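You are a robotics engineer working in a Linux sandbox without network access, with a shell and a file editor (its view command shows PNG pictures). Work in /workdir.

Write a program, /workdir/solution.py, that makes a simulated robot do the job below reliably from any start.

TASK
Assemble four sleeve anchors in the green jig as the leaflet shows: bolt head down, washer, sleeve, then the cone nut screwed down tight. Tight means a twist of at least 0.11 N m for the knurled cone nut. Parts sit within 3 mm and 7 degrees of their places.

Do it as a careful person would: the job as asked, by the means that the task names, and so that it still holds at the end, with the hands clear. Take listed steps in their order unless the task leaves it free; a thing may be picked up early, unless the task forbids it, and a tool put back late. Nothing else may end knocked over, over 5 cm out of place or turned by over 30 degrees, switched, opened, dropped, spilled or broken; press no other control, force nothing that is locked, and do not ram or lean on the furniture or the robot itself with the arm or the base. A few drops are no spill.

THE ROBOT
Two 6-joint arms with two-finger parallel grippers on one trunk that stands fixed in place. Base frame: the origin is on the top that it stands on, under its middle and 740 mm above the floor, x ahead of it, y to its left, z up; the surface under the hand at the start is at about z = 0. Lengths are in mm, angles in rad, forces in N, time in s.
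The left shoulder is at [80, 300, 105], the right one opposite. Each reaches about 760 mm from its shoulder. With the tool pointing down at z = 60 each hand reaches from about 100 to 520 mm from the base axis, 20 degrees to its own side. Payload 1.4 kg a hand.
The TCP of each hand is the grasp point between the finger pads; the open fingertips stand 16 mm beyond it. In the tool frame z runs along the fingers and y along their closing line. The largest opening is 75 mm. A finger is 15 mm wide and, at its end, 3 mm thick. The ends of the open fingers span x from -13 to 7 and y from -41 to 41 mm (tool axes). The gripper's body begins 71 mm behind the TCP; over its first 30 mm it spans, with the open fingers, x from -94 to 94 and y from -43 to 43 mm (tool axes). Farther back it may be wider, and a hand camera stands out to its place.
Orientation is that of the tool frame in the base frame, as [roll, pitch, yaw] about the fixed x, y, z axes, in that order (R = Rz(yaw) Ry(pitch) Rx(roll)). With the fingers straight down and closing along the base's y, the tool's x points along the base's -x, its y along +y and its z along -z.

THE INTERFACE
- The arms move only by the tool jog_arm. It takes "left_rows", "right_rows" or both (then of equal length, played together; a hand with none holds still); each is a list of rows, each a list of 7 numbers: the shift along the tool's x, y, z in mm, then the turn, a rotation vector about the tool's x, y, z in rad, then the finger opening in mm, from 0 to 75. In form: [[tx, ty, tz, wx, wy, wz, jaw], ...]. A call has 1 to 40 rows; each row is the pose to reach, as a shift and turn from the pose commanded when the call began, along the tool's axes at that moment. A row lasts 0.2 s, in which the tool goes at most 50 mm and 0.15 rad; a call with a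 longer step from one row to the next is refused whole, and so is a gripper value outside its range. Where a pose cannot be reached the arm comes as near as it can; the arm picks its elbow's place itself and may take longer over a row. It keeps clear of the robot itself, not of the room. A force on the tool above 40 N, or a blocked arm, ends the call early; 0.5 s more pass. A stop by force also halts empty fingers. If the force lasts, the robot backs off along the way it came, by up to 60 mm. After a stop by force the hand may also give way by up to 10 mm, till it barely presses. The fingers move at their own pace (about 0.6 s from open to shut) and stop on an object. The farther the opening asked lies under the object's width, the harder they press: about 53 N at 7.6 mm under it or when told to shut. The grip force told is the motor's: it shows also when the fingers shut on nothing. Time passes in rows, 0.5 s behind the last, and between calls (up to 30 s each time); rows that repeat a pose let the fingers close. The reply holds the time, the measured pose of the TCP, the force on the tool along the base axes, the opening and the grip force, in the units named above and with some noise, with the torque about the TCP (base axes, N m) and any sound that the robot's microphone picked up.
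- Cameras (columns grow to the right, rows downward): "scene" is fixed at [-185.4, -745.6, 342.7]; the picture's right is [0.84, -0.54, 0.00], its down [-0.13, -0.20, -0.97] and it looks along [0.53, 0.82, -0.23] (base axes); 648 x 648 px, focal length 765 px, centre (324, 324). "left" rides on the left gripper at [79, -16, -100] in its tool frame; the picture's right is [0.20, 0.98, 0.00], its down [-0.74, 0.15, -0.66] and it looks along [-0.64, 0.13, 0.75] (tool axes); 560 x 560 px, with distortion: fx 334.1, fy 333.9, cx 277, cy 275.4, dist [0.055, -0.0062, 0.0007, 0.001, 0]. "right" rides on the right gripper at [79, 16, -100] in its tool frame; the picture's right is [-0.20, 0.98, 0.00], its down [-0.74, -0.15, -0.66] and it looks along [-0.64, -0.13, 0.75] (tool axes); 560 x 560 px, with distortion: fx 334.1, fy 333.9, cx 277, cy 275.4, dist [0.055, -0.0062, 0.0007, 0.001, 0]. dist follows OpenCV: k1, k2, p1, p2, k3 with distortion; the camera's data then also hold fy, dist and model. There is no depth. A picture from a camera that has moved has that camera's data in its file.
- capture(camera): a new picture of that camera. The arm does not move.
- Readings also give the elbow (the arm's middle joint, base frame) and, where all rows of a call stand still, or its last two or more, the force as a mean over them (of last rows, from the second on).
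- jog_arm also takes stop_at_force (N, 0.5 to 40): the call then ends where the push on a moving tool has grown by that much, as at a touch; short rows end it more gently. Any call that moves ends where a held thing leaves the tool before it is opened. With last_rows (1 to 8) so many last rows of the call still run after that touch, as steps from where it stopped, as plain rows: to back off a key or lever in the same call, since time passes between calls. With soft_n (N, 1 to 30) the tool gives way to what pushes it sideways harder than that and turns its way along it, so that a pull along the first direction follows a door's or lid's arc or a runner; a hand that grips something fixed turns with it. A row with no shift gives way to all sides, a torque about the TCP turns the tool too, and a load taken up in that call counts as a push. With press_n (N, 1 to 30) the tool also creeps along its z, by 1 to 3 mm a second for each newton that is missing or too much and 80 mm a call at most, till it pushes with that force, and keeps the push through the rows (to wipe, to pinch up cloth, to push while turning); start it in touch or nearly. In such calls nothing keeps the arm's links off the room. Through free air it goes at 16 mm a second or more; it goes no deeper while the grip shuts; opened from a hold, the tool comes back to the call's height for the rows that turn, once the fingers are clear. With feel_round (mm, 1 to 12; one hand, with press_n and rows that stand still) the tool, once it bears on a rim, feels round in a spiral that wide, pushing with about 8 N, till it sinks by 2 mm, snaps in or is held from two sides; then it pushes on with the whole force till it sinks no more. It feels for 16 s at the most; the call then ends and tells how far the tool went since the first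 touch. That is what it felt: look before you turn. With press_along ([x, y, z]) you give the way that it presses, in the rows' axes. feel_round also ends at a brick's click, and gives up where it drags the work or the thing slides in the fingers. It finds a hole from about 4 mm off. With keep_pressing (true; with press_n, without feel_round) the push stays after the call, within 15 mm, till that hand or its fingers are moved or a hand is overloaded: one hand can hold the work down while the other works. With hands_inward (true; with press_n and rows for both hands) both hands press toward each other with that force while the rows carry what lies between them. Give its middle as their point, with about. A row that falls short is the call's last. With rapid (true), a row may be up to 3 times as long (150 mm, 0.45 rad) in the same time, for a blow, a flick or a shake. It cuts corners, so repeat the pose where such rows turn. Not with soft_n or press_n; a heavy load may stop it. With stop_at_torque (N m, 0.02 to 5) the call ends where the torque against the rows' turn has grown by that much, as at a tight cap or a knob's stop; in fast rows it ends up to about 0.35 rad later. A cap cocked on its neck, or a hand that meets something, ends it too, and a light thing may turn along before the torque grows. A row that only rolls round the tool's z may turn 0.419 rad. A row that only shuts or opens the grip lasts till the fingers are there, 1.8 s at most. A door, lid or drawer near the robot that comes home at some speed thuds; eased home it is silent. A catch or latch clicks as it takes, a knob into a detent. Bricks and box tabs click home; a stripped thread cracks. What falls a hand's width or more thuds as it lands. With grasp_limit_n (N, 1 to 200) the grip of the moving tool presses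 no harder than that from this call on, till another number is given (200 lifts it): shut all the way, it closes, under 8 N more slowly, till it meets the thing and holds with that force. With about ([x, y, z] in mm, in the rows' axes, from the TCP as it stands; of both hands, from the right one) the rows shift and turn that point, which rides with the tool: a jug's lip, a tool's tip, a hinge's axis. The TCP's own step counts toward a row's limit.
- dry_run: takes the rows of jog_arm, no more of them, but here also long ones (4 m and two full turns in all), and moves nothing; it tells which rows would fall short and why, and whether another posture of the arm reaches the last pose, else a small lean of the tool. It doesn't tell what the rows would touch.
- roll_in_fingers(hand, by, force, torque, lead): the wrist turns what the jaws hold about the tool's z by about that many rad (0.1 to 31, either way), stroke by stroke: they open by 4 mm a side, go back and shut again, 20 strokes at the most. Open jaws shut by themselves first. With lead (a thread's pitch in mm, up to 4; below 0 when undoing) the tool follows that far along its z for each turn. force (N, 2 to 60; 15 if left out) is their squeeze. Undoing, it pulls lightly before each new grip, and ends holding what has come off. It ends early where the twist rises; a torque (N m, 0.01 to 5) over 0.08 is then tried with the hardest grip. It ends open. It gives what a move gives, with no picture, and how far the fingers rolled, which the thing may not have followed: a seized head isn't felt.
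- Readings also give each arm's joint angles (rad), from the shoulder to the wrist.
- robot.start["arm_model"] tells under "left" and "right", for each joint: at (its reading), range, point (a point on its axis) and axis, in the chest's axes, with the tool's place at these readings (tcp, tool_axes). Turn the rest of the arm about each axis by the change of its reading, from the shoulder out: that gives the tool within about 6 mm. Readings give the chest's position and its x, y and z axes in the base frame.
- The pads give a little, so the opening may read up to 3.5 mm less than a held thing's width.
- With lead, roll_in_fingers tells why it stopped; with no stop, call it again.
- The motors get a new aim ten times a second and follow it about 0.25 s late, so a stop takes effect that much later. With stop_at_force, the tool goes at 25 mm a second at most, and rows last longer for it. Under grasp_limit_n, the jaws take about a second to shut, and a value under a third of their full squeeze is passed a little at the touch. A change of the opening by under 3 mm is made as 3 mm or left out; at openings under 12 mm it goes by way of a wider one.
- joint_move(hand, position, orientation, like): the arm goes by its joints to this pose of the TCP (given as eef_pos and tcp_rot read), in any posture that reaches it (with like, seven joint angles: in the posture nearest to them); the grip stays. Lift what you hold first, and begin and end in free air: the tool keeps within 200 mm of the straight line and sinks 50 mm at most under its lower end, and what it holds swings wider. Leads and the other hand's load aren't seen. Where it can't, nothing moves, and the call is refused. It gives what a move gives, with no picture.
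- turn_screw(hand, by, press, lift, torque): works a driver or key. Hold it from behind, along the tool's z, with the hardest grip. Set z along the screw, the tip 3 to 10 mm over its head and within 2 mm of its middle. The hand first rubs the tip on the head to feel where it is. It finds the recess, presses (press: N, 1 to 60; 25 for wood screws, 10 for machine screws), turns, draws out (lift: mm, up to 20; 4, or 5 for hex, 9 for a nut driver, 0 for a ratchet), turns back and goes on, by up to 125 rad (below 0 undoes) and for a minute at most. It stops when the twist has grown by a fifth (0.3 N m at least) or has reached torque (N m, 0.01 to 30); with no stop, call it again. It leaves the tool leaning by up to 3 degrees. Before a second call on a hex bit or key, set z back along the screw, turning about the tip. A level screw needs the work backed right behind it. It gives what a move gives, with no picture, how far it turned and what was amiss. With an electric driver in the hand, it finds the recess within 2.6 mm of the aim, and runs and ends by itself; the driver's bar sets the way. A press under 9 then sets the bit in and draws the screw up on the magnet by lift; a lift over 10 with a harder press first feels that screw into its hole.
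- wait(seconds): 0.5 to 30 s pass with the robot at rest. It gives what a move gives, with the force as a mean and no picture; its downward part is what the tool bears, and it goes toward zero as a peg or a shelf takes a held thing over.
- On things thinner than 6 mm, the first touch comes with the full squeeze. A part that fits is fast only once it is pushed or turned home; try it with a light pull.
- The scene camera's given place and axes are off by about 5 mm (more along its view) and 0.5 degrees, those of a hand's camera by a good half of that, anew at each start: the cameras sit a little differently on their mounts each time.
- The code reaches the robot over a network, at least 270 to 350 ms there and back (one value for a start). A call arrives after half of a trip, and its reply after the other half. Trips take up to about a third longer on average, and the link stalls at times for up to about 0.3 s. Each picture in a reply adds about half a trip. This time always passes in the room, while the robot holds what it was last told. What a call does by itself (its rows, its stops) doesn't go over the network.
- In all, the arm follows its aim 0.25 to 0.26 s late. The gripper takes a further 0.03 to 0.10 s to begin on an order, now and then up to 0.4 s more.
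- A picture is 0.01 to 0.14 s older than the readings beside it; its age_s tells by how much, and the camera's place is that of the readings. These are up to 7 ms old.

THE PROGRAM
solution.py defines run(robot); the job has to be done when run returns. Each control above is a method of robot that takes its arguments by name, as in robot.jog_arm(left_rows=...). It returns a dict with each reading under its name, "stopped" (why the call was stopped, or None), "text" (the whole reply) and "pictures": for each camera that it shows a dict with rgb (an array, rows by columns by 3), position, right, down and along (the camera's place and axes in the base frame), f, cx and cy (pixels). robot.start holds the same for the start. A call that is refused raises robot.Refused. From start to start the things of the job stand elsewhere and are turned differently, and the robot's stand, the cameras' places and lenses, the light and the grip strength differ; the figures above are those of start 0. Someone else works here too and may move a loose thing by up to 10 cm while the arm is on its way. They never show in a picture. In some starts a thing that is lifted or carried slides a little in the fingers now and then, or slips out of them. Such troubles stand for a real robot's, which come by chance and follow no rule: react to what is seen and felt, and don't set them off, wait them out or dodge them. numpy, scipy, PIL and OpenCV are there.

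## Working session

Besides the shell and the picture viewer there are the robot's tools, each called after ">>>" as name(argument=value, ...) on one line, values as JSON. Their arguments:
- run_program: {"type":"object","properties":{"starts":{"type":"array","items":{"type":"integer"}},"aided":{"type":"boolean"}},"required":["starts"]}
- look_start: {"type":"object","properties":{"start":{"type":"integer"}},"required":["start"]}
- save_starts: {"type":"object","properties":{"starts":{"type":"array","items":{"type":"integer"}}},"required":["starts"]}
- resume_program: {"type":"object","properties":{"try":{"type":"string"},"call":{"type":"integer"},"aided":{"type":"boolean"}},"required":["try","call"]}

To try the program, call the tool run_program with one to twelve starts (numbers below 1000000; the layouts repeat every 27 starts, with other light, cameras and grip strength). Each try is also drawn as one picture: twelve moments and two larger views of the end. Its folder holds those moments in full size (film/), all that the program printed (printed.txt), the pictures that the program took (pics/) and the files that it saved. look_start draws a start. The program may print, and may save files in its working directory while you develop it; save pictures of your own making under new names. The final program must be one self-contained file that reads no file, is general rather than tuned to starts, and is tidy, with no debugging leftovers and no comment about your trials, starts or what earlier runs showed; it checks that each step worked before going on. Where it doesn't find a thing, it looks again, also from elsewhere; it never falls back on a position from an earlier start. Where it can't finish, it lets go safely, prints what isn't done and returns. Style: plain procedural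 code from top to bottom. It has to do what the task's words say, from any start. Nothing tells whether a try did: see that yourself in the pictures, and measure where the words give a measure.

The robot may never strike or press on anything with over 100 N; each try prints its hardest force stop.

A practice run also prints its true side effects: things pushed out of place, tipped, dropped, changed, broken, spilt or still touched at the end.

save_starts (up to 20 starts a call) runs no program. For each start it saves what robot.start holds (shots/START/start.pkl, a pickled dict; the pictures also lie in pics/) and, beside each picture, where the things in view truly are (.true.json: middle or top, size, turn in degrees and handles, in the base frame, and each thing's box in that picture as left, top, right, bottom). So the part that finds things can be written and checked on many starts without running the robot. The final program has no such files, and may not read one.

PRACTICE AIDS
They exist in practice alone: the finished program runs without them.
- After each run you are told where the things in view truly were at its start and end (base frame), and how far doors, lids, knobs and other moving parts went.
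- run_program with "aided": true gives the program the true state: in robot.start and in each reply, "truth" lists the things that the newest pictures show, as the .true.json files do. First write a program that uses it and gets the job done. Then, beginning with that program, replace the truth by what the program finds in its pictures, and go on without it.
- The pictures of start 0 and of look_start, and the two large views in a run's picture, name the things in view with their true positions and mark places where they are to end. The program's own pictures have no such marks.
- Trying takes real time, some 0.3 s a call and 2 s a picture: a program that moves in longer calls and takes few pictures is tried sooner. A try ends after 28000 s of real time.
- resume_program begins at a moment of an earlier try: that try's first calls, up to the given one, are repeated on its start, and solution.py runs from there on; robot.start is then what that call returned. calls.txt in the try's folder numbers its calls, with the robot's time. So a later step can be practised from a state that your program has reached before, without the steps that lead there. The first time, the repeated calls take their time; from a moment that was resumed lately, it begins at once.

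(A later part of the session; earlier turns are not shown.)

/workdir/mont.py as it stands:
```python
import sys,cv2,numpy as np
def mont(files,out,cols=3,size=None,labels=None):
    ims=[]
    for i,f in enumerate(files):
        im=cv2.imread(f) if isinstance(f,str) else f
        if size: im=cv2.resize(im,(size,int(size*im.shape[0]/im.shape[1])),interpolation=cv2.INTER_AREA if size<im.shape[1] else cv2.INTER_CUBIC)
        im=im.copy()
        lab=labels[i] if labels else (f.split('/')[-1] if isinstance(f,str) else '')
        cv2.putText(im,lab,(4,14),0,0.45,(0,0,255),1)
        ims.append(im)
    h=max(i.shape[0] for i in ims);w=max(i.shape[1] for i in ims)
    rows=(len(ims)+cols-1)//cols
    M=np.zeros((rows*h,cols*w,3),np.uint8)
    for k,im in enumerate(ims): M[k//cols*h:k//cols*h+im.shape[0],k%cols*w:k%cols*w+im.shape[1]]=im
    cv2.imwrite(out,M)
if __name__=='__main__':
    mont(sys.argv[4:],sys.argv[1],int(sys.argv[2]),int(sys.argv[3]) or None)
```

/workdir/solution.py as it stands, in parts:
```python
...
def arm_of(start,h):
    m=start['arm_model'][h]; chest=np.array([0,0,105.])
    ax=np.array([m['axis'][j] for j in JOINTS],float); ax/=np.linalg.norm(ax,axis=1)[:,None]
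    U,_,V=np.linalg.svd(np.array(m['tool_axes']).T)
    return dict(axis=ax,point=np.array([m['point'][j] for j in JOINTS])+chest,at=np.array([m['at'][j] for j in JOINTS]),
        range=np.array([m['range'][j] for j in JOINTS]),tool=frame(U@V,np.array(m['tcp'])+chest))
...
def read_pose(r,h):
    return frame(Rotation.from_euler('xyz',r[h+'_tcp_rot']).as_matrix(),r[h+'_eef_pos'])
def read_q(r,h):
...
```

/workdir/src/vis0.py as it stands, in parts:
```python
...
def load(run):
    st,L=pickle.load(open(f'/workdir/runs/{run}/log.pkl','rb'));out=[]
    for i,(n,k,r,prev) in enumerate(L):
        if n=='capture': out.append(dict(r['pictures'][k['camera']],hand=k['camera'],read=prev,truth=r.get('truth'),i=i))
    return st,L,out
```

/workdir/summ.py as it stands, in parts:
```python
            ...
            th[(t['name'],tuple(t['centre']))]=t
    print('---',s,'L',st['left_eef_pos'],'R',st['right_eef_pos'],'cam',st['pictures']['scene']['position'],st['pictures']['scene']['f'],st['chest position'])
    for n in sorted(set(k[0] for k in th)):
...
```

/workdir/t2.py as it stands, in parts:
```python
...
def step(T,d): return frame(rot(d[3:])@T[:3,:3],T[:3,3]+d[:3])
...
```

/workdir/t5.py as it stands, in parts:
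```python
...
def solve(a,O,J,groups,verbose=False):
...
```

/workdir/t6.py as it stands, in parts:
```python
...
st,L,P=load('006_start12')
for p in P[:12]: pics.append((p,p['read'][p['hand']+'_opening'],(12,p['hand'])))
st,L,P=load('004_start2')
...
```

View /workdir/v/a.png

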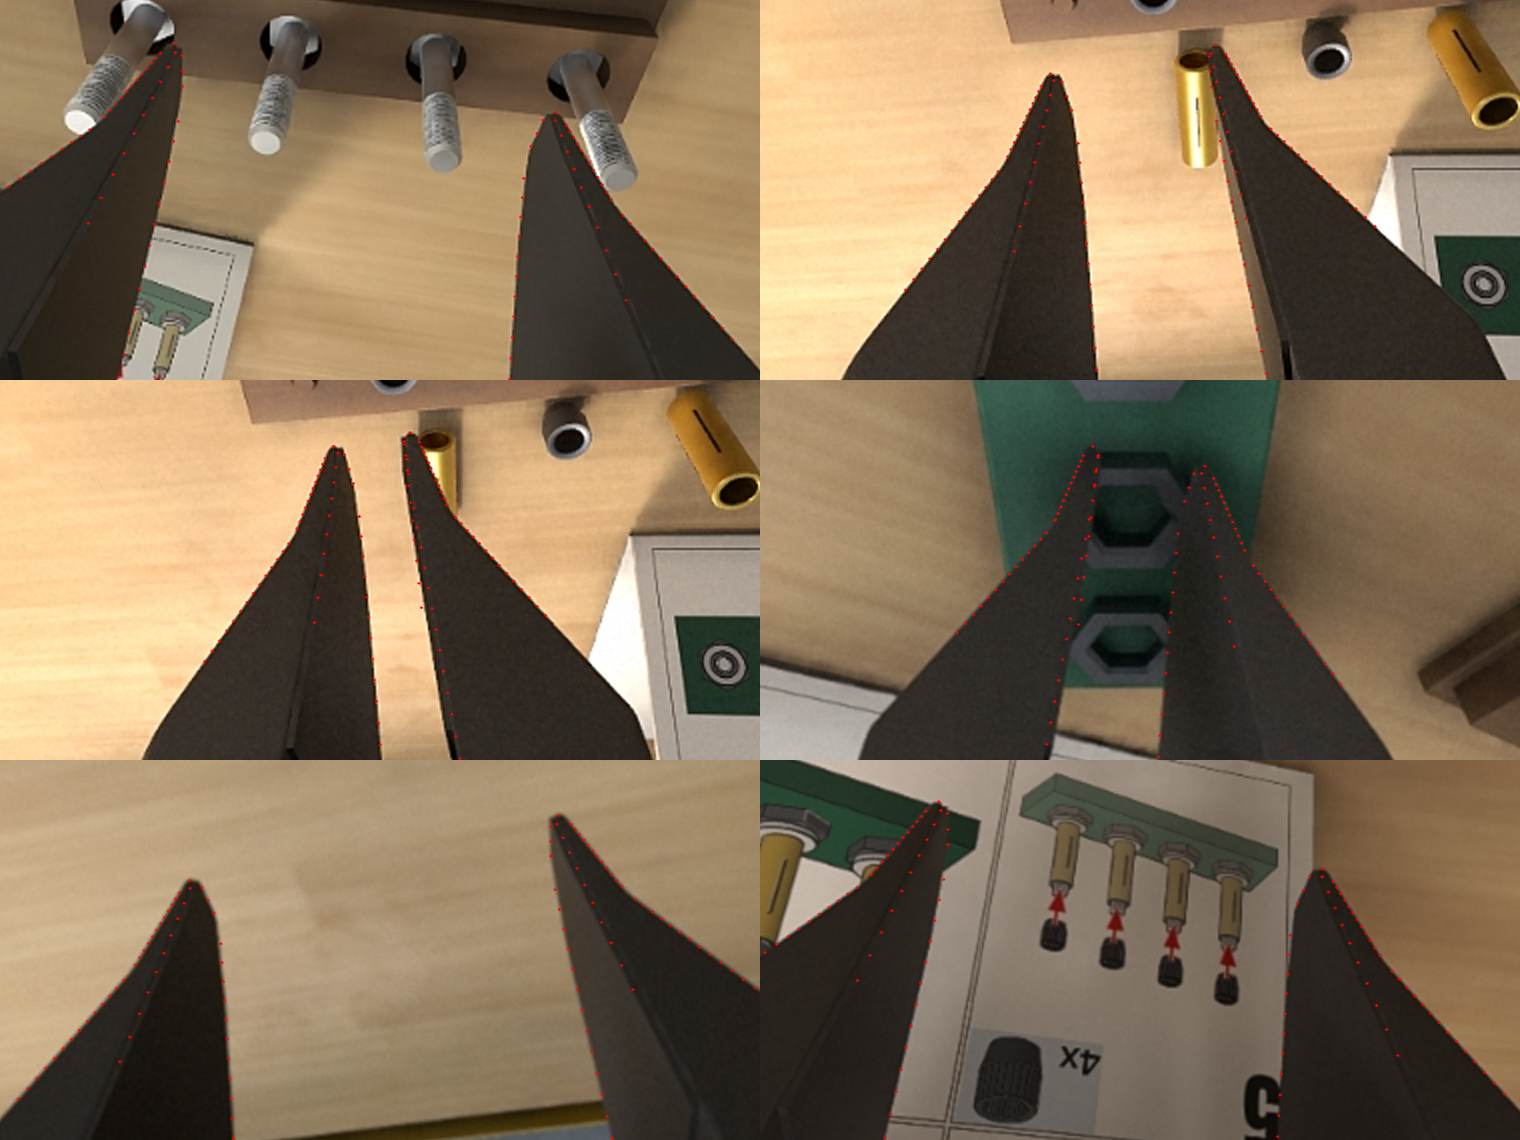

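```bash
cd /workdir
cat > src/p1_base.py <<'E'
"""Assemble four sleeve anchors in the green jig: bolts, washers, sleeves, then cone nuts.

Poses are 4 x 4 frames in the base frame, in mm. A part's frame has its origin in the middle of
its lower end and z along its axis. The arms' readings are off by millimetres and degrees, so every
picture of the jig and the two boards also corrects a model of each arm's errors.
"""
import cv2
import numpy as np
from scipy.spatial import ConvexHull
from scipy.spatial.transform import Rotation

HANDS = ("left", "right")
SIDE = {"left": -1.0, "right": 1.0}
DEG = np.pi / 180
X, Y, Z = np.eye(3)

arms = {}       # for each hand: its build, its last reading, the jaw order and the part it holds
world = {}      # the robot, the calibration, the fixtures and the parts that are known


# ---------------------------------------------------------------- frames

def unit(v):
    return v / np.maximum(np.linalg.norm(v, axis=-1, keepdims=True), 1e-9)


def rot(vector):
    vector = np.array(vector, float)
    return Rotation.from_rotvec(vector.reshape(-1, 3)).as_matrix().reshape(vector.shape[:-1] + (3, 3))


def spin(axis, angle):
    return rot(np.asarray(angle, float)[..., None] * axis)


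def rotvec(R):
    return Rotation.from_matrix(np.array(R).reshape(-1, 3, 3)).as_rotvec().reshape(R.shape[:-2] + (3,))


def frame(R=np.eye(3), p=(0, 0, 0)):
    p = np.asarray(p, float)
    T = np.zeros(np.broadcast_shapes(R.shape[:-2], p.shape[:-1]) + (4, 4))
    T[..., :3, :3], T[..., :3, 3], T[..., 3, 3] = R, p, 1
    return T


def inv(T):
    R = np.swapaxes(T[..., :3, :3], -1, -2)
    return frame(R, -(R @ T[..., :3, 3:])[..., 0])


def apply(T, points):
    """Points (n x 3) of the frame or frames T, in the outer frame."""
    return np.asarray(points, float) @ np.swapaxes(T[..., :3, :3], -1, -2) + T[..., None, :3, 3]


def spot(T, point):
    return T[..., :3, :3] @ np.asarray(point, float) + T[..., :3, 3]


def shifted(T, by):
    return frame(T[..., :3, :3], T[..., :3, 3] + by)


def nudged(T, step, pivot):
    """T turned by step[3:] about the pivot and shifted by step[:3], along the outer axes."""
    R = rot(step[3:])
    return frame(R, pivot - R @ pivot + step[:3]) @ T


def gap(A, B):
    """The shift and the turn that lead from A to B."""
    turn = rotvec(B[..., :3, :3] @ np.swapaxes(A[..., :3, :3], -1, -2))
    return np.concatenate([B[..., :3, 3] - A[..., :3, 3], turn], -1)


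def flat_pose(x, y, yaw, z=0.0):
    return frame(spin(Z, yaw), np.stack(np.broadcast_arrays(x, y, z), -1))


def wrap(angle, period=2 * np.pi):
    return (angle + period / 2) % period - period / 2


def grid(*axes):
    return np.stack(np.meshgrid(*axes, indexing="ij"), -1).reshape(-1, len(axes))


# ---------------------------------------------------------------- the arms and their errors

JOINTS = [0, 1, 3, 4, 5, 6]
CAMERA_MOUNT = {"left": frame(rot([-0.5992, -0.4879, 1.3038]), [78.7, -16.4, -100.2]),
                "right": frame(rot([-0.5144, -0.6326, 1.6897]), [78.7, 16.4, -100.2])}
LINK_WEIGHTS = np.array([1.2, 1.0, 0.45, 0.4, 0.7]) * 9.81e-3

# The calibration holds, for each arm, joint offsets, sag under load, play, the error of its foot and
# that of its camera; behind the two arms follow x, y and yaw of each fixture.
OFFSET, SAG, PLAY, FOOT, MOUNT = (slice(0, 6), slice(6, 10), slice(10, 12), slice(12, 18), slice(18, 24))
ARM_MEAN = np.r_[np.zeros(6), np.array([0.05, 0.0, 0.3, 0.25, 0.15, 0.15]) * DEG,
                 np.zeros(6), np.zeros(6)]
ARM_SPREAD = np.r_[np.array([0.9, 0.7, 0.8, 1.9, 1.9, 3.0, 0.04, 0.08, 0.15, 0.3, 0.1, 0.15]) * DEG,
                   5, 5, 2.5, np.array([0.7, 0.9, 0.2]) * DEG, 1.8, 1.8, 3.5, np.full(3, 0.2 * DEG)]
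FIXTURES = ("jig", "rack", "board")
SLOT = {"left": np.arange(24), "right": np.arange(24, 48),
        "jig": np.arange(48, 51), "rack": np.arange(51, 54), "board": np.arange(54, 57)}


def set_up_arm(hand, start):
    """Link lengths and joint ranges, from the model that the robot gives of itself."""
    model = start["arm_model"][hand]
    at, points = np.array(model["at"])[JOINTS], np.array(model["point"])[JOINTS] + start["chest position"]
    axes, tool = np.array(model["axis"])[JOINTS], np.array(model["tool_axes"])
    tcp = np.array(model["tcp"]) + start["chest position"]
    centre = points[4] + axes[4] * ((points[3] - points[4]) @ axes[4])
    fore = points[3] - points[2]
    arms[hand] = dict(
        foot=np.r_[points[0, :2], points[1, 2]], neck=np.linalg.norm((points[1] - points[0])[:2]),
        upper=np.linalg.norm(points[2] - points[1]), fore=np.linalg.norm(fore),
        wrist=np.linalg.norm(centre - points[3]), tool=tool @ (tcp - centre) * [1, 0, 1],
        crook=at[1] + at[2] - np.arctan2(fore @ np.cross(axes[1], Z), fore[2]),
        range=np.array(model["range"])[JOINTS], jaw=75.0, held=None, fix=np.eye(4))


def chain(hand, q):
    """The tool's pose, and a point and the axis of each joint, for ideal joints at the angles q."""
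    arm, side = arms[hand], SIDE[hand]
    swing = spin(Z, side * q[..., 0])
    shoulder = arm["foot"] + swing[..., 0] * arm["neck"]
    elbow = shoulder + (swing @ spin(Y, q[..., 1]))[..., 2] * arm["upper"]
    wrist = elbow + (swing @ spin(Y, q[..., 1] + q[..., 2] - arm["crook"]))[..., 2] * arm["fore"]
    bend = swing @ spin(Y, q[..., 1] + q[..., 2] + q[..., 3])
    centre = wrist + bend[..., 2] * arm["wrist"]
    R = bend @ spin(X, side * (q[..., 4] - np.pi / 2)) @ spin(Z, side * q[..., 5])
    points = np.stack([arm["foot"] + 0 * elbow, shoulder, elbow, wrist, centre, centre], -2)
    axes = np.stack([side * swing[..., 2]] + [swing[..., 1]] * 3 + [side * bend[..., 0], side * R[..., 2]], -2)
    return frame(R, centre + R @ arm["tool"]), points, axes


def ideal_angles(hand, T):
    """The joint angles of an ideal arm for the pose T, and by how many mm the pose is within its span."""
    arm, side = arms[hand], SIDE[hand]
    centre = spot(T, -arm["tool"]) - arm["foot"]
    swing = np.arctan2(centre[..., 1], centre[..., 0])
    R = spin(Z, -swing) @ T[..., :3, :3]
    bend = np.arctan2(R[..., 0, 2], R[..., 2, 2]) % (2 * np.pi)
    out = np.hypot(centre[..., 0], centre[..., 1]) - arm["neck"] - arm["wrist"] * np.sin(bend)
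    up = centre[..., 2] - arm["wrist"] * np.cos(bend)
    a, b, span = arm["upper"], arm["fore"], np.hypot(out, up)
    shoulder = np.arctan2(out, up) - np.arccos(np.clip((a * a + span ** 2 - b * b) / (2 * a * span), -1, 1))
    elbow = np.arccos(np.clip((span ** 2 - a * a - b * b) / (2 * a * b), -1, 1)) + arm["crook"]
    R = spin(Y, -bend) @ R
    yaw, roll = np.arctan2(-R[..., 1, 2], R[..., 2, 2]), np.arctan2(-R[..., 0, 1], R[..., 0, 0])
    q = [side * swing, shoulder, elbow, bend - shoulder - elbow, np.pi / 2 + side * yaw, side * roll]
    return np.stack(q, -1), a + b - span


def gravity_torques(hand, q):
    T, points, axes = chain(hand, q)
    masses = np.stack([points[..., 1:3, :].mean(-2), points[..., 2:4, :].mean(-2), points[..., 3:5, :].mean(-2),
                       points[..., 4, :], spot(T, [-40, 0, -85])], -2)
    lever = masses[..., None, :, :] - points[..., 1:5, None, :]
    moment = axes[..., 1:5, None, 1] * lever[..., 0] - axes[..., 1:5, None, 0] * lever[..., 1]
    return (moment * LINK_WEIGHTS * np.triu(np.ones((4, 5)))).sum(-1)


def joint_errors(hand, q, error):
    torque = gravity_torques(hand, q)
    off = error[..., OFFSET] + np.zeros(q.shape)
    off[..., 1:5] += error[..., SAG] * torque
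    off[..., 3:5] += error[..., PLAY] * np.tanh(torque[..., 2:] / 0.1)
    return off


def foot_error(hand, error):
    R, foot = rot(error[..., FOOT][..., 3:]), arms[hand]["foot"] * [1, 1, 0.6]
    return frame(R, foot - R @ foot + error[..., FOOT][..., :3])


def arm_error(hand):
    return world["state"][SLOT[hand]]


def modelled_pose(hand, q, error):
    return foot_error(hand, error) @ chain(hand, q + joint_errors(hand, q, error))[0]


def camera_mount(hand, error):
    return CAMERA_MOUNT[hand] @ frame(rot(error[..., MOUNT][..., 3:]), error[..., MOUNT][..., :3])


def true_pose(hand, q=None):
    """Where the tool truly is: the error model, and what the last picture showed beyond it."""
    return modelled_pose(hand, arms[hand]["q"] if q is None else q, arm_error(hand)) @ arms[hand]["fix"]


def motor_angles(hand, T):
    """The readings at which the tool truly stands at T, and how far inside the joints' ranges they lie."""
    error, limits = arm_error(hand), arms[hand]["range"]
    q, slack = ideal_angles(hand, inv(foot_error(hand, error)) @ T @ inv(arms[hand]["fix"]))
    q = q - joint_errors(hand, q - error[OFFSET], error)
    room = np.minimum(q - limits[:, 0], limits[:, 1] - q).min(-1)
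    return q, np.minimum(room, (slack - 8) / 150)


def note_reading(reply):
    for hand in HANDS:
        read = frame(Rotation.from_euler("xyz", reply[hand + "_tcp_rot"]).as_matrix(), reply[hand + "_eef_pos"])
        arms[hand].update(read=read, q=ideal_angles(hand, read)[0], opening=reply[hand + "_opening"],
                          force=np.array(reply[hand + "_contact_force"]),
                          torque=np.array(reply[hand + "_ft_torque"]))
    return reply


def set_up(robot):
    world.update(robot=robot, state=np.r_[ARM_MEAN, ARM_MEAN, np.zeros(9)], found=set(), leaflet=None, parts=[],
                 spread=np.diag(np.r_[ARM_SPREAD, ARM_SPREAD, np.ones(9)] ** 2))
    for hand in HANDS:
        set_up_arm(hand, robot.start)
    note_reading(robot.start)


E
cat > src/p2_vision.py <<'E'
# ---------------------------------------------------------------- shapes
# A shape has straight edges, rings and round walls that show in pictures, and convex solids that hide them.

def solid(corners):
    corners = np.array(corners, float)
    middle = corners.mean(0)
    return dict(planes=np.unique(np.round(ConvexHull(corners).equations, 5), axis=0), corners=corners,
                middle=middle, radius=np.linalg.norm(corners - middle, axis=1).max())


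def polygon(radius, z, sides, x=0.0, y=0.0, phase=0.0):
    angle = phase + np.arange(sides) * 2 * np.pi / sides
    return np.c_[x + radius * np.cos(angle), y + radius * np.sin(angle), np.full(sides, z)]


def hexagon(across, z, x=0.0):
    return polygon(across / np.sqrt(3), z, 6, x, phase=30 * DEG)


def rectangle(length, width, z, y=0.0):
    return np.array([[1, 1, 0], [-1, 1, 0], [-1, -1, 0], [1, -1, 0]]) * [length / 2, width / 2, 0] + [0, y, z]


def edge(a, b, step):
    """Points along a straight edge, each with its direction."""
    a, b = np.array(a, float), np.array(b, float)
    count = max(int(np.linalg.norm(b - a) / step), 1)
    share = np.linspace(0, 1, count + 2)[1:-1, None]
    return np.c_[a + share * (b - a), np.tile(unit(b - a), (count, 1))]


def loop(corners, step):
    return np.vstack([edge(a, b, step) for a, b in zip(corners, np.roll(corners, -1, 0))])


def ring(radius, z, count, x=0.0, y=0.0):
    return np.c_[polygon(radius, z, count, x, y), polygon(1, 0, count, phase=np.pi / 2)]


def turned(profile, x=0.0, y=0.0):
    return solid(np.vstack([polygon(radius, z, 16, x, y) for radius, z in profile]))


def slab(length, width, low, high, y=0.0, step=5.0):
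    under, over = rectangle(length, width, low, y), rectangle(length, width, high, y)
    return [loop(under, step), loop(over, step)], solid(np.vstack([under, over]))


def shape(edges, solids, walls=()):
    return dict(edges=np.vstack(edges), solids=solids, walls=walls)


SOCKETS = (-75.0, -25.0, 25.0, 75.0)
PEGS = (-85.5, -28.5, 28.5, 85.5)
DIM = dict(jl=208.8, jw=68.7, j0=2.9, j1=19.85, floor=20.65, rim=28.0,
           rl=229., rw=119., r0=0.5, r1=11.6, bl=227., bw=35., b0=12., b1=27.7, by=32., hole=12.,
           sl=229., sw=119., s0=0.5, s1=11.6, pr=5., p1=30., p2=20., py=32.,
           head=8., af=19., shank=6., neck=79., tip=5., top=80.,
           wr=15., wb=6.6, w0=0.2, w1=3.9, sr=8.9, sb=6.8, sl0=0., sl1=58., se=8.7,
           n0=7.6, n1=9.2, nk=8.5, nb=6.3, nz0=0., nz1=20., nb0=6.3)


def make_shapes(d):
    edges, plate = slab(d["jl"], d["jw"], d["j0"], d["j1"])
    solids = [plate]
    for x in SOCKETS:
        loops = [hexagon(32.2, d["rim"], x), hexagon(32.2, d["floor"], x),
                 hexagon(22.45, d["rim"], x), hexagon(19.7, d["floor"], x)]
        edges += [loop(corners, 3.2) for corners in loops]
        solids += [solid(np.vstack([corners[[k - 1, k]] for corners in loops])) for k in range(6)]
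    jig = shape(edges, solids)

    edges, plate = slab(d["rl"], d["rw"], d["r0"], d["r1"])
    more, bar = slab(d["bl"], d["bw"], d["b0"], d["b1"], d["by"])
    rack = shape(edges + more + [ring(d["hole"], d["b1"], 20, x, 32) for x in PEGS], [plate, bar])

    edges, plate = slab(d["sl"], d["sw"], d["s0"], d["s1"])
    pegs = [(x, y, top) for x in PEGS for y, top in ((d["py"], d["p1"]), (-d["py"], d["p2"]))]
    board = shape(edges + [ring(d["pr"], top, 10, x, y) for x, y, top in pegs],
                  [plate] + [turned([(d["pr"], 12), (d["pr"], top)], x, y) for x, y, top in pegs],
                  [(x, y, d["pr"], 13, d["pr"], top - 1, 3) for x, y, top in pegs])

    under, over = hexagon(d["af"], 0), hexagon(d["af"], d["head"])
    bolt = shape([loop(under, 2.1), loop(over, 2.1), ring(d["tip"], d["top"], 20)]
                 + [edge(a, b, 2.5) for a, b in zip(under, over)],
                 [solid(np.vstack([under, over])), turned([(d["shank"], 8), (d["shank"], d["neck"]), (d["tip"], d["top"])])],
                 [(0, 0, d["shank"], 12, d["shank"], 77, 22)])
    washer = shape([ring(d["wr"], d["w0"], 36), ring(d["wr"], d["w1"], 36), ring(d["wb"], 4, 18), ring(d["wb"], 0, 18)],
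                   [turned([(d["wr"], 0), (d["wr"], 4)])])
    sleeve = shape([ring(radius, z, 24) for radius in (d["se"], d["sb"]) for z in (d["sl0"], d["sl1"])],
                   [turned([(d["sr"] - 0.2, d["sl0"]), (d["sr"] - 0.2, d["sl1"])])], [(0, 0, d["sr"], 2, d["sr"], 56, 20)])
    nut = shape([ring(d["n0"], d["nz0"], 24), ring(d["nb0"], d["nz0"], 18), ring(d["n1"], d["nz1"], 26), ring(d["nb"], d["nz1"], 20)],
                [turned([(d["n0"], d["nz0"]), (d["n1"], d["nk"]), (d["n1"], d["nz1"])])],
                [(0, 0, d["n0"], d["nz0"], d["n1"], d["nk"], 6), (0, 0, d["n1"], d["nk"], d["n1"], d["nz1"], 8)])
    return dict(jig=jig, rack=rack, board=board, bolt=bolt, washer=washer, sleeve=sleeve, nut=nut)


SHAPES = make_shapes(DIM)

# Cuts through a finger: z, then x of its back and its front, then y of its inner and its outer face.
FINGER = np.array([[15.3, -6.5, 6.3, 0, 3], [-12, -30, 6, 1, 7.6], [-40, -55, 7, 2, 19.2], [-66, -92, 8, 2, 31]])
FINGER_EDGES = np.vstack([edge([5.67, 3.15, 13.63], [5.86, 7.55, -11.89], 2), edge([5.86, 7.55, -11.89], [6.08, 19.1, -40], 2.2),
                          edge([-6.79, -0.33, 14.42], [-55.11, 2.5, -40], 4.5), edge([6.51, 0.51, 16.43], [-6.79, -0.33, 14.42], 4),
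                          edge([5.67, 3.15, 13.63], [6.51, 0.51, 16.43], 3)])


def gripper_solids(opening, grow):
    solids = [solid(grid([-95, 22], [-75, 75], [-100, -64]))]
    for sign in (1, -1):
        cuts = [grid([back - grow, front + grow], sign * (opening / 2 + np.array([inner - grow, outer + grow])),
                     [z + grow * (z > 0)]) for z, back, front, inner, outer in FINGER]
        solids += [solid(np.vstack(cuts[:2])), solid(np.vstack(cuts[1:]))]
    return solids


def fixture_pose(name):
    return flat_pose(*world["state"][SLOT[name]])


def hidden(points, eye, solids):
    """Which points the solids hide from the eye."""
    length = np.linalg.norm(eye - points, axis=1)
    way, out = unit(eye - points), np.zeros(len(points), bool)
    for body in solids:
        near = np.flatnonzero(np.linalg.norm(np.cross(body["middle"] - points, way), axis=1) < body["radius"])
        if len(near):
            planes = body["planes"]
            rate = way[near] @ planes[:, :3].T
            rate = np.where(np.abs(rate) < 1e-9, 1e-9, rate)
            cut = -(points[near] @ planes[:, :3].T + planes[:, 3] + 0.05) / rate
            enter = np.maximum(np.where(rate < 0, cut, -1e9).max(1), 0.6)
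            out[near] |= enter < np.minimum(np.where(rate > 0, cut, 1e9).min(1), length[near])
    return out


def contour(form, eye):
    """The edges of a shape, and the outlines of its round walls as seen from the eye."""
    edges = [form["edges"]]
    for x, y, r0, z0, r1, z1, count in form["walls"]:
        slope, away = (r1 - r0) / (z1 - z0), np.hypot(eye[0] - x, eye[1] - y)
        share = (r0 + slope * (eye[2] - z0)) / max(away, 1e-6)
        if abs(share) < 0.95:
            for sign in (1, -1):
                angle = np.arctan2(eye[1] - y, eye[0] - x) + sign * np.arccos(share)
                out = np.array([np.cos(angle), np.sin(angle), 0])
                a, b = out * r0 + [x, y, z0], out * r1 + [x, y, z1]
                edges.append(edge(a, b, np.linalg.norm(b - a) / (count + 0.5)))
    return np.vstack(edges)


# ---------------------------------------------------------------- pictures

def project(view, points):
    """Pixels of points that are given in the camera's frame."""
    depth = np.maximum(points[..., 2], 1.0)
    x, y = np.clip(points[..., 0] / depth, -1.6, 1.6), np.clip(points[..., 1] / depth, -1.6, 1.6)
    k1, k2, p1, p2, k3 = view["dist"]
    r = x * x + y * y
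    scale = 1 + r * (k1 + r * (k2 + r * k3))
    return np.stack([view["f"] * (x * scale + 2 * p1 * x * y + p2 * (r + 2 * x * x)) + view["cx"],
                     view["fy"] * (y * scale + p1 * (r + 2 * y * y) + 2 * p2 * x * y) + view["cy"]], -1)


def in_picture(view, points, pixels, border=4):
    size = np.array(view["rgb"].shape[1::-1])
    return (points[..., 2] > 20) & (pixels > border).all(-1) & (pixels < size - 1 - border).all(-1)


def sample(image, pixels):
    flat = pixels.reshape(-1, 2).astype(np.float32)
    padded = np.vstack([flat, np.zeros((-len(flat) % 1024 or 1024 * (len(flat) == 0), 2), np.float32)])
    values = cv2.remap(image, padded.reshape(-1, 1024, 2), None, cv2.INTER_LINEAR, borderMode=cv2.BORDER_REPLICATE)
    return values.reshape((-1,) + image.shape[2:])[:len(flat)].reshape(pixels.shape[:-1] + image.shape[2:])


def make_view(hand, picture):
    """A picture, with the arm's state and with what is needed to measure in it."""
    rgb = np.asarray(picture["rgb"])
    view = dict(hand=hand, rgb=rgb, f=picture["f"], fy=picture.get("fy", picture["f"]), cx=picture["cx"], cy=picture["cy"],
                dist=picture.get("dist", np.zeros(5)), q=arms[hand]["q"], opening=arms[hand]["opening"],
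                held=arms[hand]["held"], tone=cv2.GaussianBlur(np.sqrt(rgb.astype(np.float32) + 8) * 16, (0, 0), 0.6))
    view["gripper"] = gripper_solids(view["opening"], 0.9)
    view["mount"] = camera_mount(hand, arm_error(hand))
    view["pose"] = true_pose(hand) @ view["mount"]
    return view


def visible_edges(view, form, T, screens):
    """The edges of a shape at T (in the camera's frame) that show: points, pixels and normals.

    screens lists (solids, pose in the camera's frame) of all else that may be in the way.
    """
    eye = inv(T)[:3, 3]
    edges = contour(form, eye)
    points = apply(T, edges[:, :3])
    pixels = project(view, points)
    along = project(view, points + 0.5 * edges[:, 3:] @ T[:3, :3].T) - pixels
    keep = in_picture(view, points, pixels) & (np.linalg.norm(along, axis=1) > 0.12)
    for solids, pose in [(form["solids"], T)] + screens:
        if keep.any():
            back = inv(pose)
            keep[keep] = ~hidden(apply(back, points[keep]), back[:3, 3], solids)
    return edges[keep, :3], pixels[keep], unit(along[keep])[:, ::-1] * [1, -1]


def nearest_edges(image, pixels, normals, reach):
    """How far along each normal the picture has an edge, and how strong it is."""
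    steps = np.arange(-reach - 1.5, reach + 1.51, 0.5)
    line = pixels[:, None] + steps[None, :, None] * normals[:, None]
    profile = sum(sample(image, line + k * (normals[:, ::-1] * [1, -1])[:, None]) for k in (-1, 0, 1)) / 3
    slope = profile[:, 3:] - profile[:, :-3]
    slope, steps = np.linalg.norm(slope[:, 1:] + slope[:, :-1], axis=2) / 2, steps[2:-2]
    peak = (slope[:, 1:-1] >= slope[:, :-2]) & (slope[:, 1:-1] > slope[:, 2:])
    best = np.argmax(peak * np.sqrt(slope[:, 1:-1]) * np.exp(-(steps[1:-1] / reach) ** 2), 1) + 1
    row = np.arange(len(pixels))
    a, b, c = slope[row, best - 1], slope[row, best], slope[row, best + 1]
    found = peak[row, best - 1]
    return np.where(found, steps[best] + 0.25 * (a - c) / np.minimum(a - 2 * b + c, -1e-6), reach), b * found


def match_edges(view, form, T, screens, reach):
    points, pixels, normals = visible_edges(view, form, T, screens)
    offset, strength = nearest_edges(view["tone"], pixels, normals, reach)
    weight = np.clip(strength / 12, 0, 1) ** 2
    return dict(points=points, seen=pixels + offset[:, None] * normals, normals=normals, weight=weight,
                good=np.clip(strength / 9, 0, 1) * np.exp(-0.5 * (offset / 0.8) ** 2))


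def edge_equations(view, match, pose_of, guess, reach):
    """Normal equations for the unknowns behind pose_of, which gives a shape's pose in the camera's frame."""
    poses = np.array([pose_of(guess + step) for step in np.vstack([0 * guess, np.eye(len(guess)) * 1e-4])])
    miss = ((match["seen"] - project(view, apply(poses, match["points"]))) * match["normals"]).sum(-1)
    rate = (miss[0] - miss[1:]) / 1e-4
    weight = match["weight"] / (1 + (miss[0] / max(reach / 4, 0.45)) ** 2) ** (1 if reach > 2 else 2) / max(reach / 2, 1)
    return rate * weight @ rate.T, rate @ (weight * miss[0])


def solve_edges(terms, spread, reaches, guess=None):
    """Fit unknowns with the prior covariance spread to edges. Each term is (view, shape, pose_of, screens).

    Gives the unknowns, their covariance and the last matches.
    """
    prior = np.linalg.inv(spread)
    guess = np.zeros(len(spread)) if guess is None else guess
    for reach in reaches:
        matches = [match_edges(view, form, pose_of(guess), screens, reach) for view, form, pose_of, screens in terms]
        for _ in range(2):
            H, b = prior.copy(), -prior @ guess
            for (view, _, pose_of, _), match in zip(terms, matches):
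                if len(match["points"]):
                    more, pull = edge_equations(view, match, pose_of, guess, reach)
                    H, b = H + more, b + pull
            guess = guess + np.linalg.solve(H, b)
    return guess, np.linalg.inv(H), matches


def quality(matches):
    good = np.concatenate([match["good"] for match in matches])
    return good.sum() / (len(good) + 6)


def screens_for(view, camera, skip=None):
    """The gripper, the parts and the fixtures, but for skip, as they stand in the camera's frame."""
    back, tool = inv(camera), inv(view["mount"])
    screens = [(view["gripper"], tool)]
    if view["held"] is not None and view["held"] is not skip:
        screens.append((SHAPES[view["held"]["kind"]]["solids"], tool @ view["held"]["grip"]))
    screens += [(SHAPES[part["kind"]]["solids"], back @ part["pose"]) for part in world["parts"]
                if part is not skip and part["pose"] is not None]
    return screens


E
cat > t7.py <<'E'
import pickle,types,sys
exec(open('/workdir/src/p1_base.py').read()+open('/workdir/src/p2_vision.py').read())
np.set_printoptions(precision=2,suppress=True,linewidth=170)
st,L=pickle.load(open('runs/006_start12/log.pkl','rb'))
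set_up(types.SimpleNamespace(start=st));print({k:v for k,v in arms['left'].items() if k in('foot','neck','upper','fore','wrist','tool','crook')})
e=[]
for n,k,r,prev in L:
    if n=='jog_arm':
        note_reading(r)
        for h in HANDS: e.append(np.r_[np.degrees(arms[h]['q']-np.array(r[h+'_joint angles'])[JOINTS]),np.abs(gap(chain(h,arms[h]['q'])[0],arms[h]['read'])).max(),np.abs(motor_angles(h,true_pose(h))[0]-arms[h]['q']).max()*57])
e=np.array(e);print(e.mean(0),e.std(0),abs(e).max(0))
E
python3 t7.py
```

```text
{'foot': array([ 60.1, 300. , 105.1]), 'neck': np.float64(20.00024999843751), 'upper': np.float64(264.02791519079943), 'fore': np.float64(252.2603813522845), 'wrist': np.float64(74.02228921600965), 'tool': array([ 43.94,  -0.  , 166.35]), 'crook': np.float64(0.24019861042589508)}
[ 0.02 -0.03  0.03 -0.   -0.    0.01  0.    0.01] [0.06 0.05 0.04 0.05 0.05 0.07 0.   0.  ] [0.23 0.16 0.15 0.14 0.17 0.23 0.   0.02]
```

```bash
cd /workdir; ls; ls src runs
```

```text
mont.py
pics
runs
shots
solution.py
src
start0
summ.py
t1.py
t2.py
t3.py
t4.py
t5.py
t6.py
t7.py
v
runs:
002_start1
004_start2
005_start12
005_start2
005_start3
006_start12

src:
e2.py
e3.py
exp_base.py
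kin.py
p1_base.py
p2_vision.py
vis0.py
```

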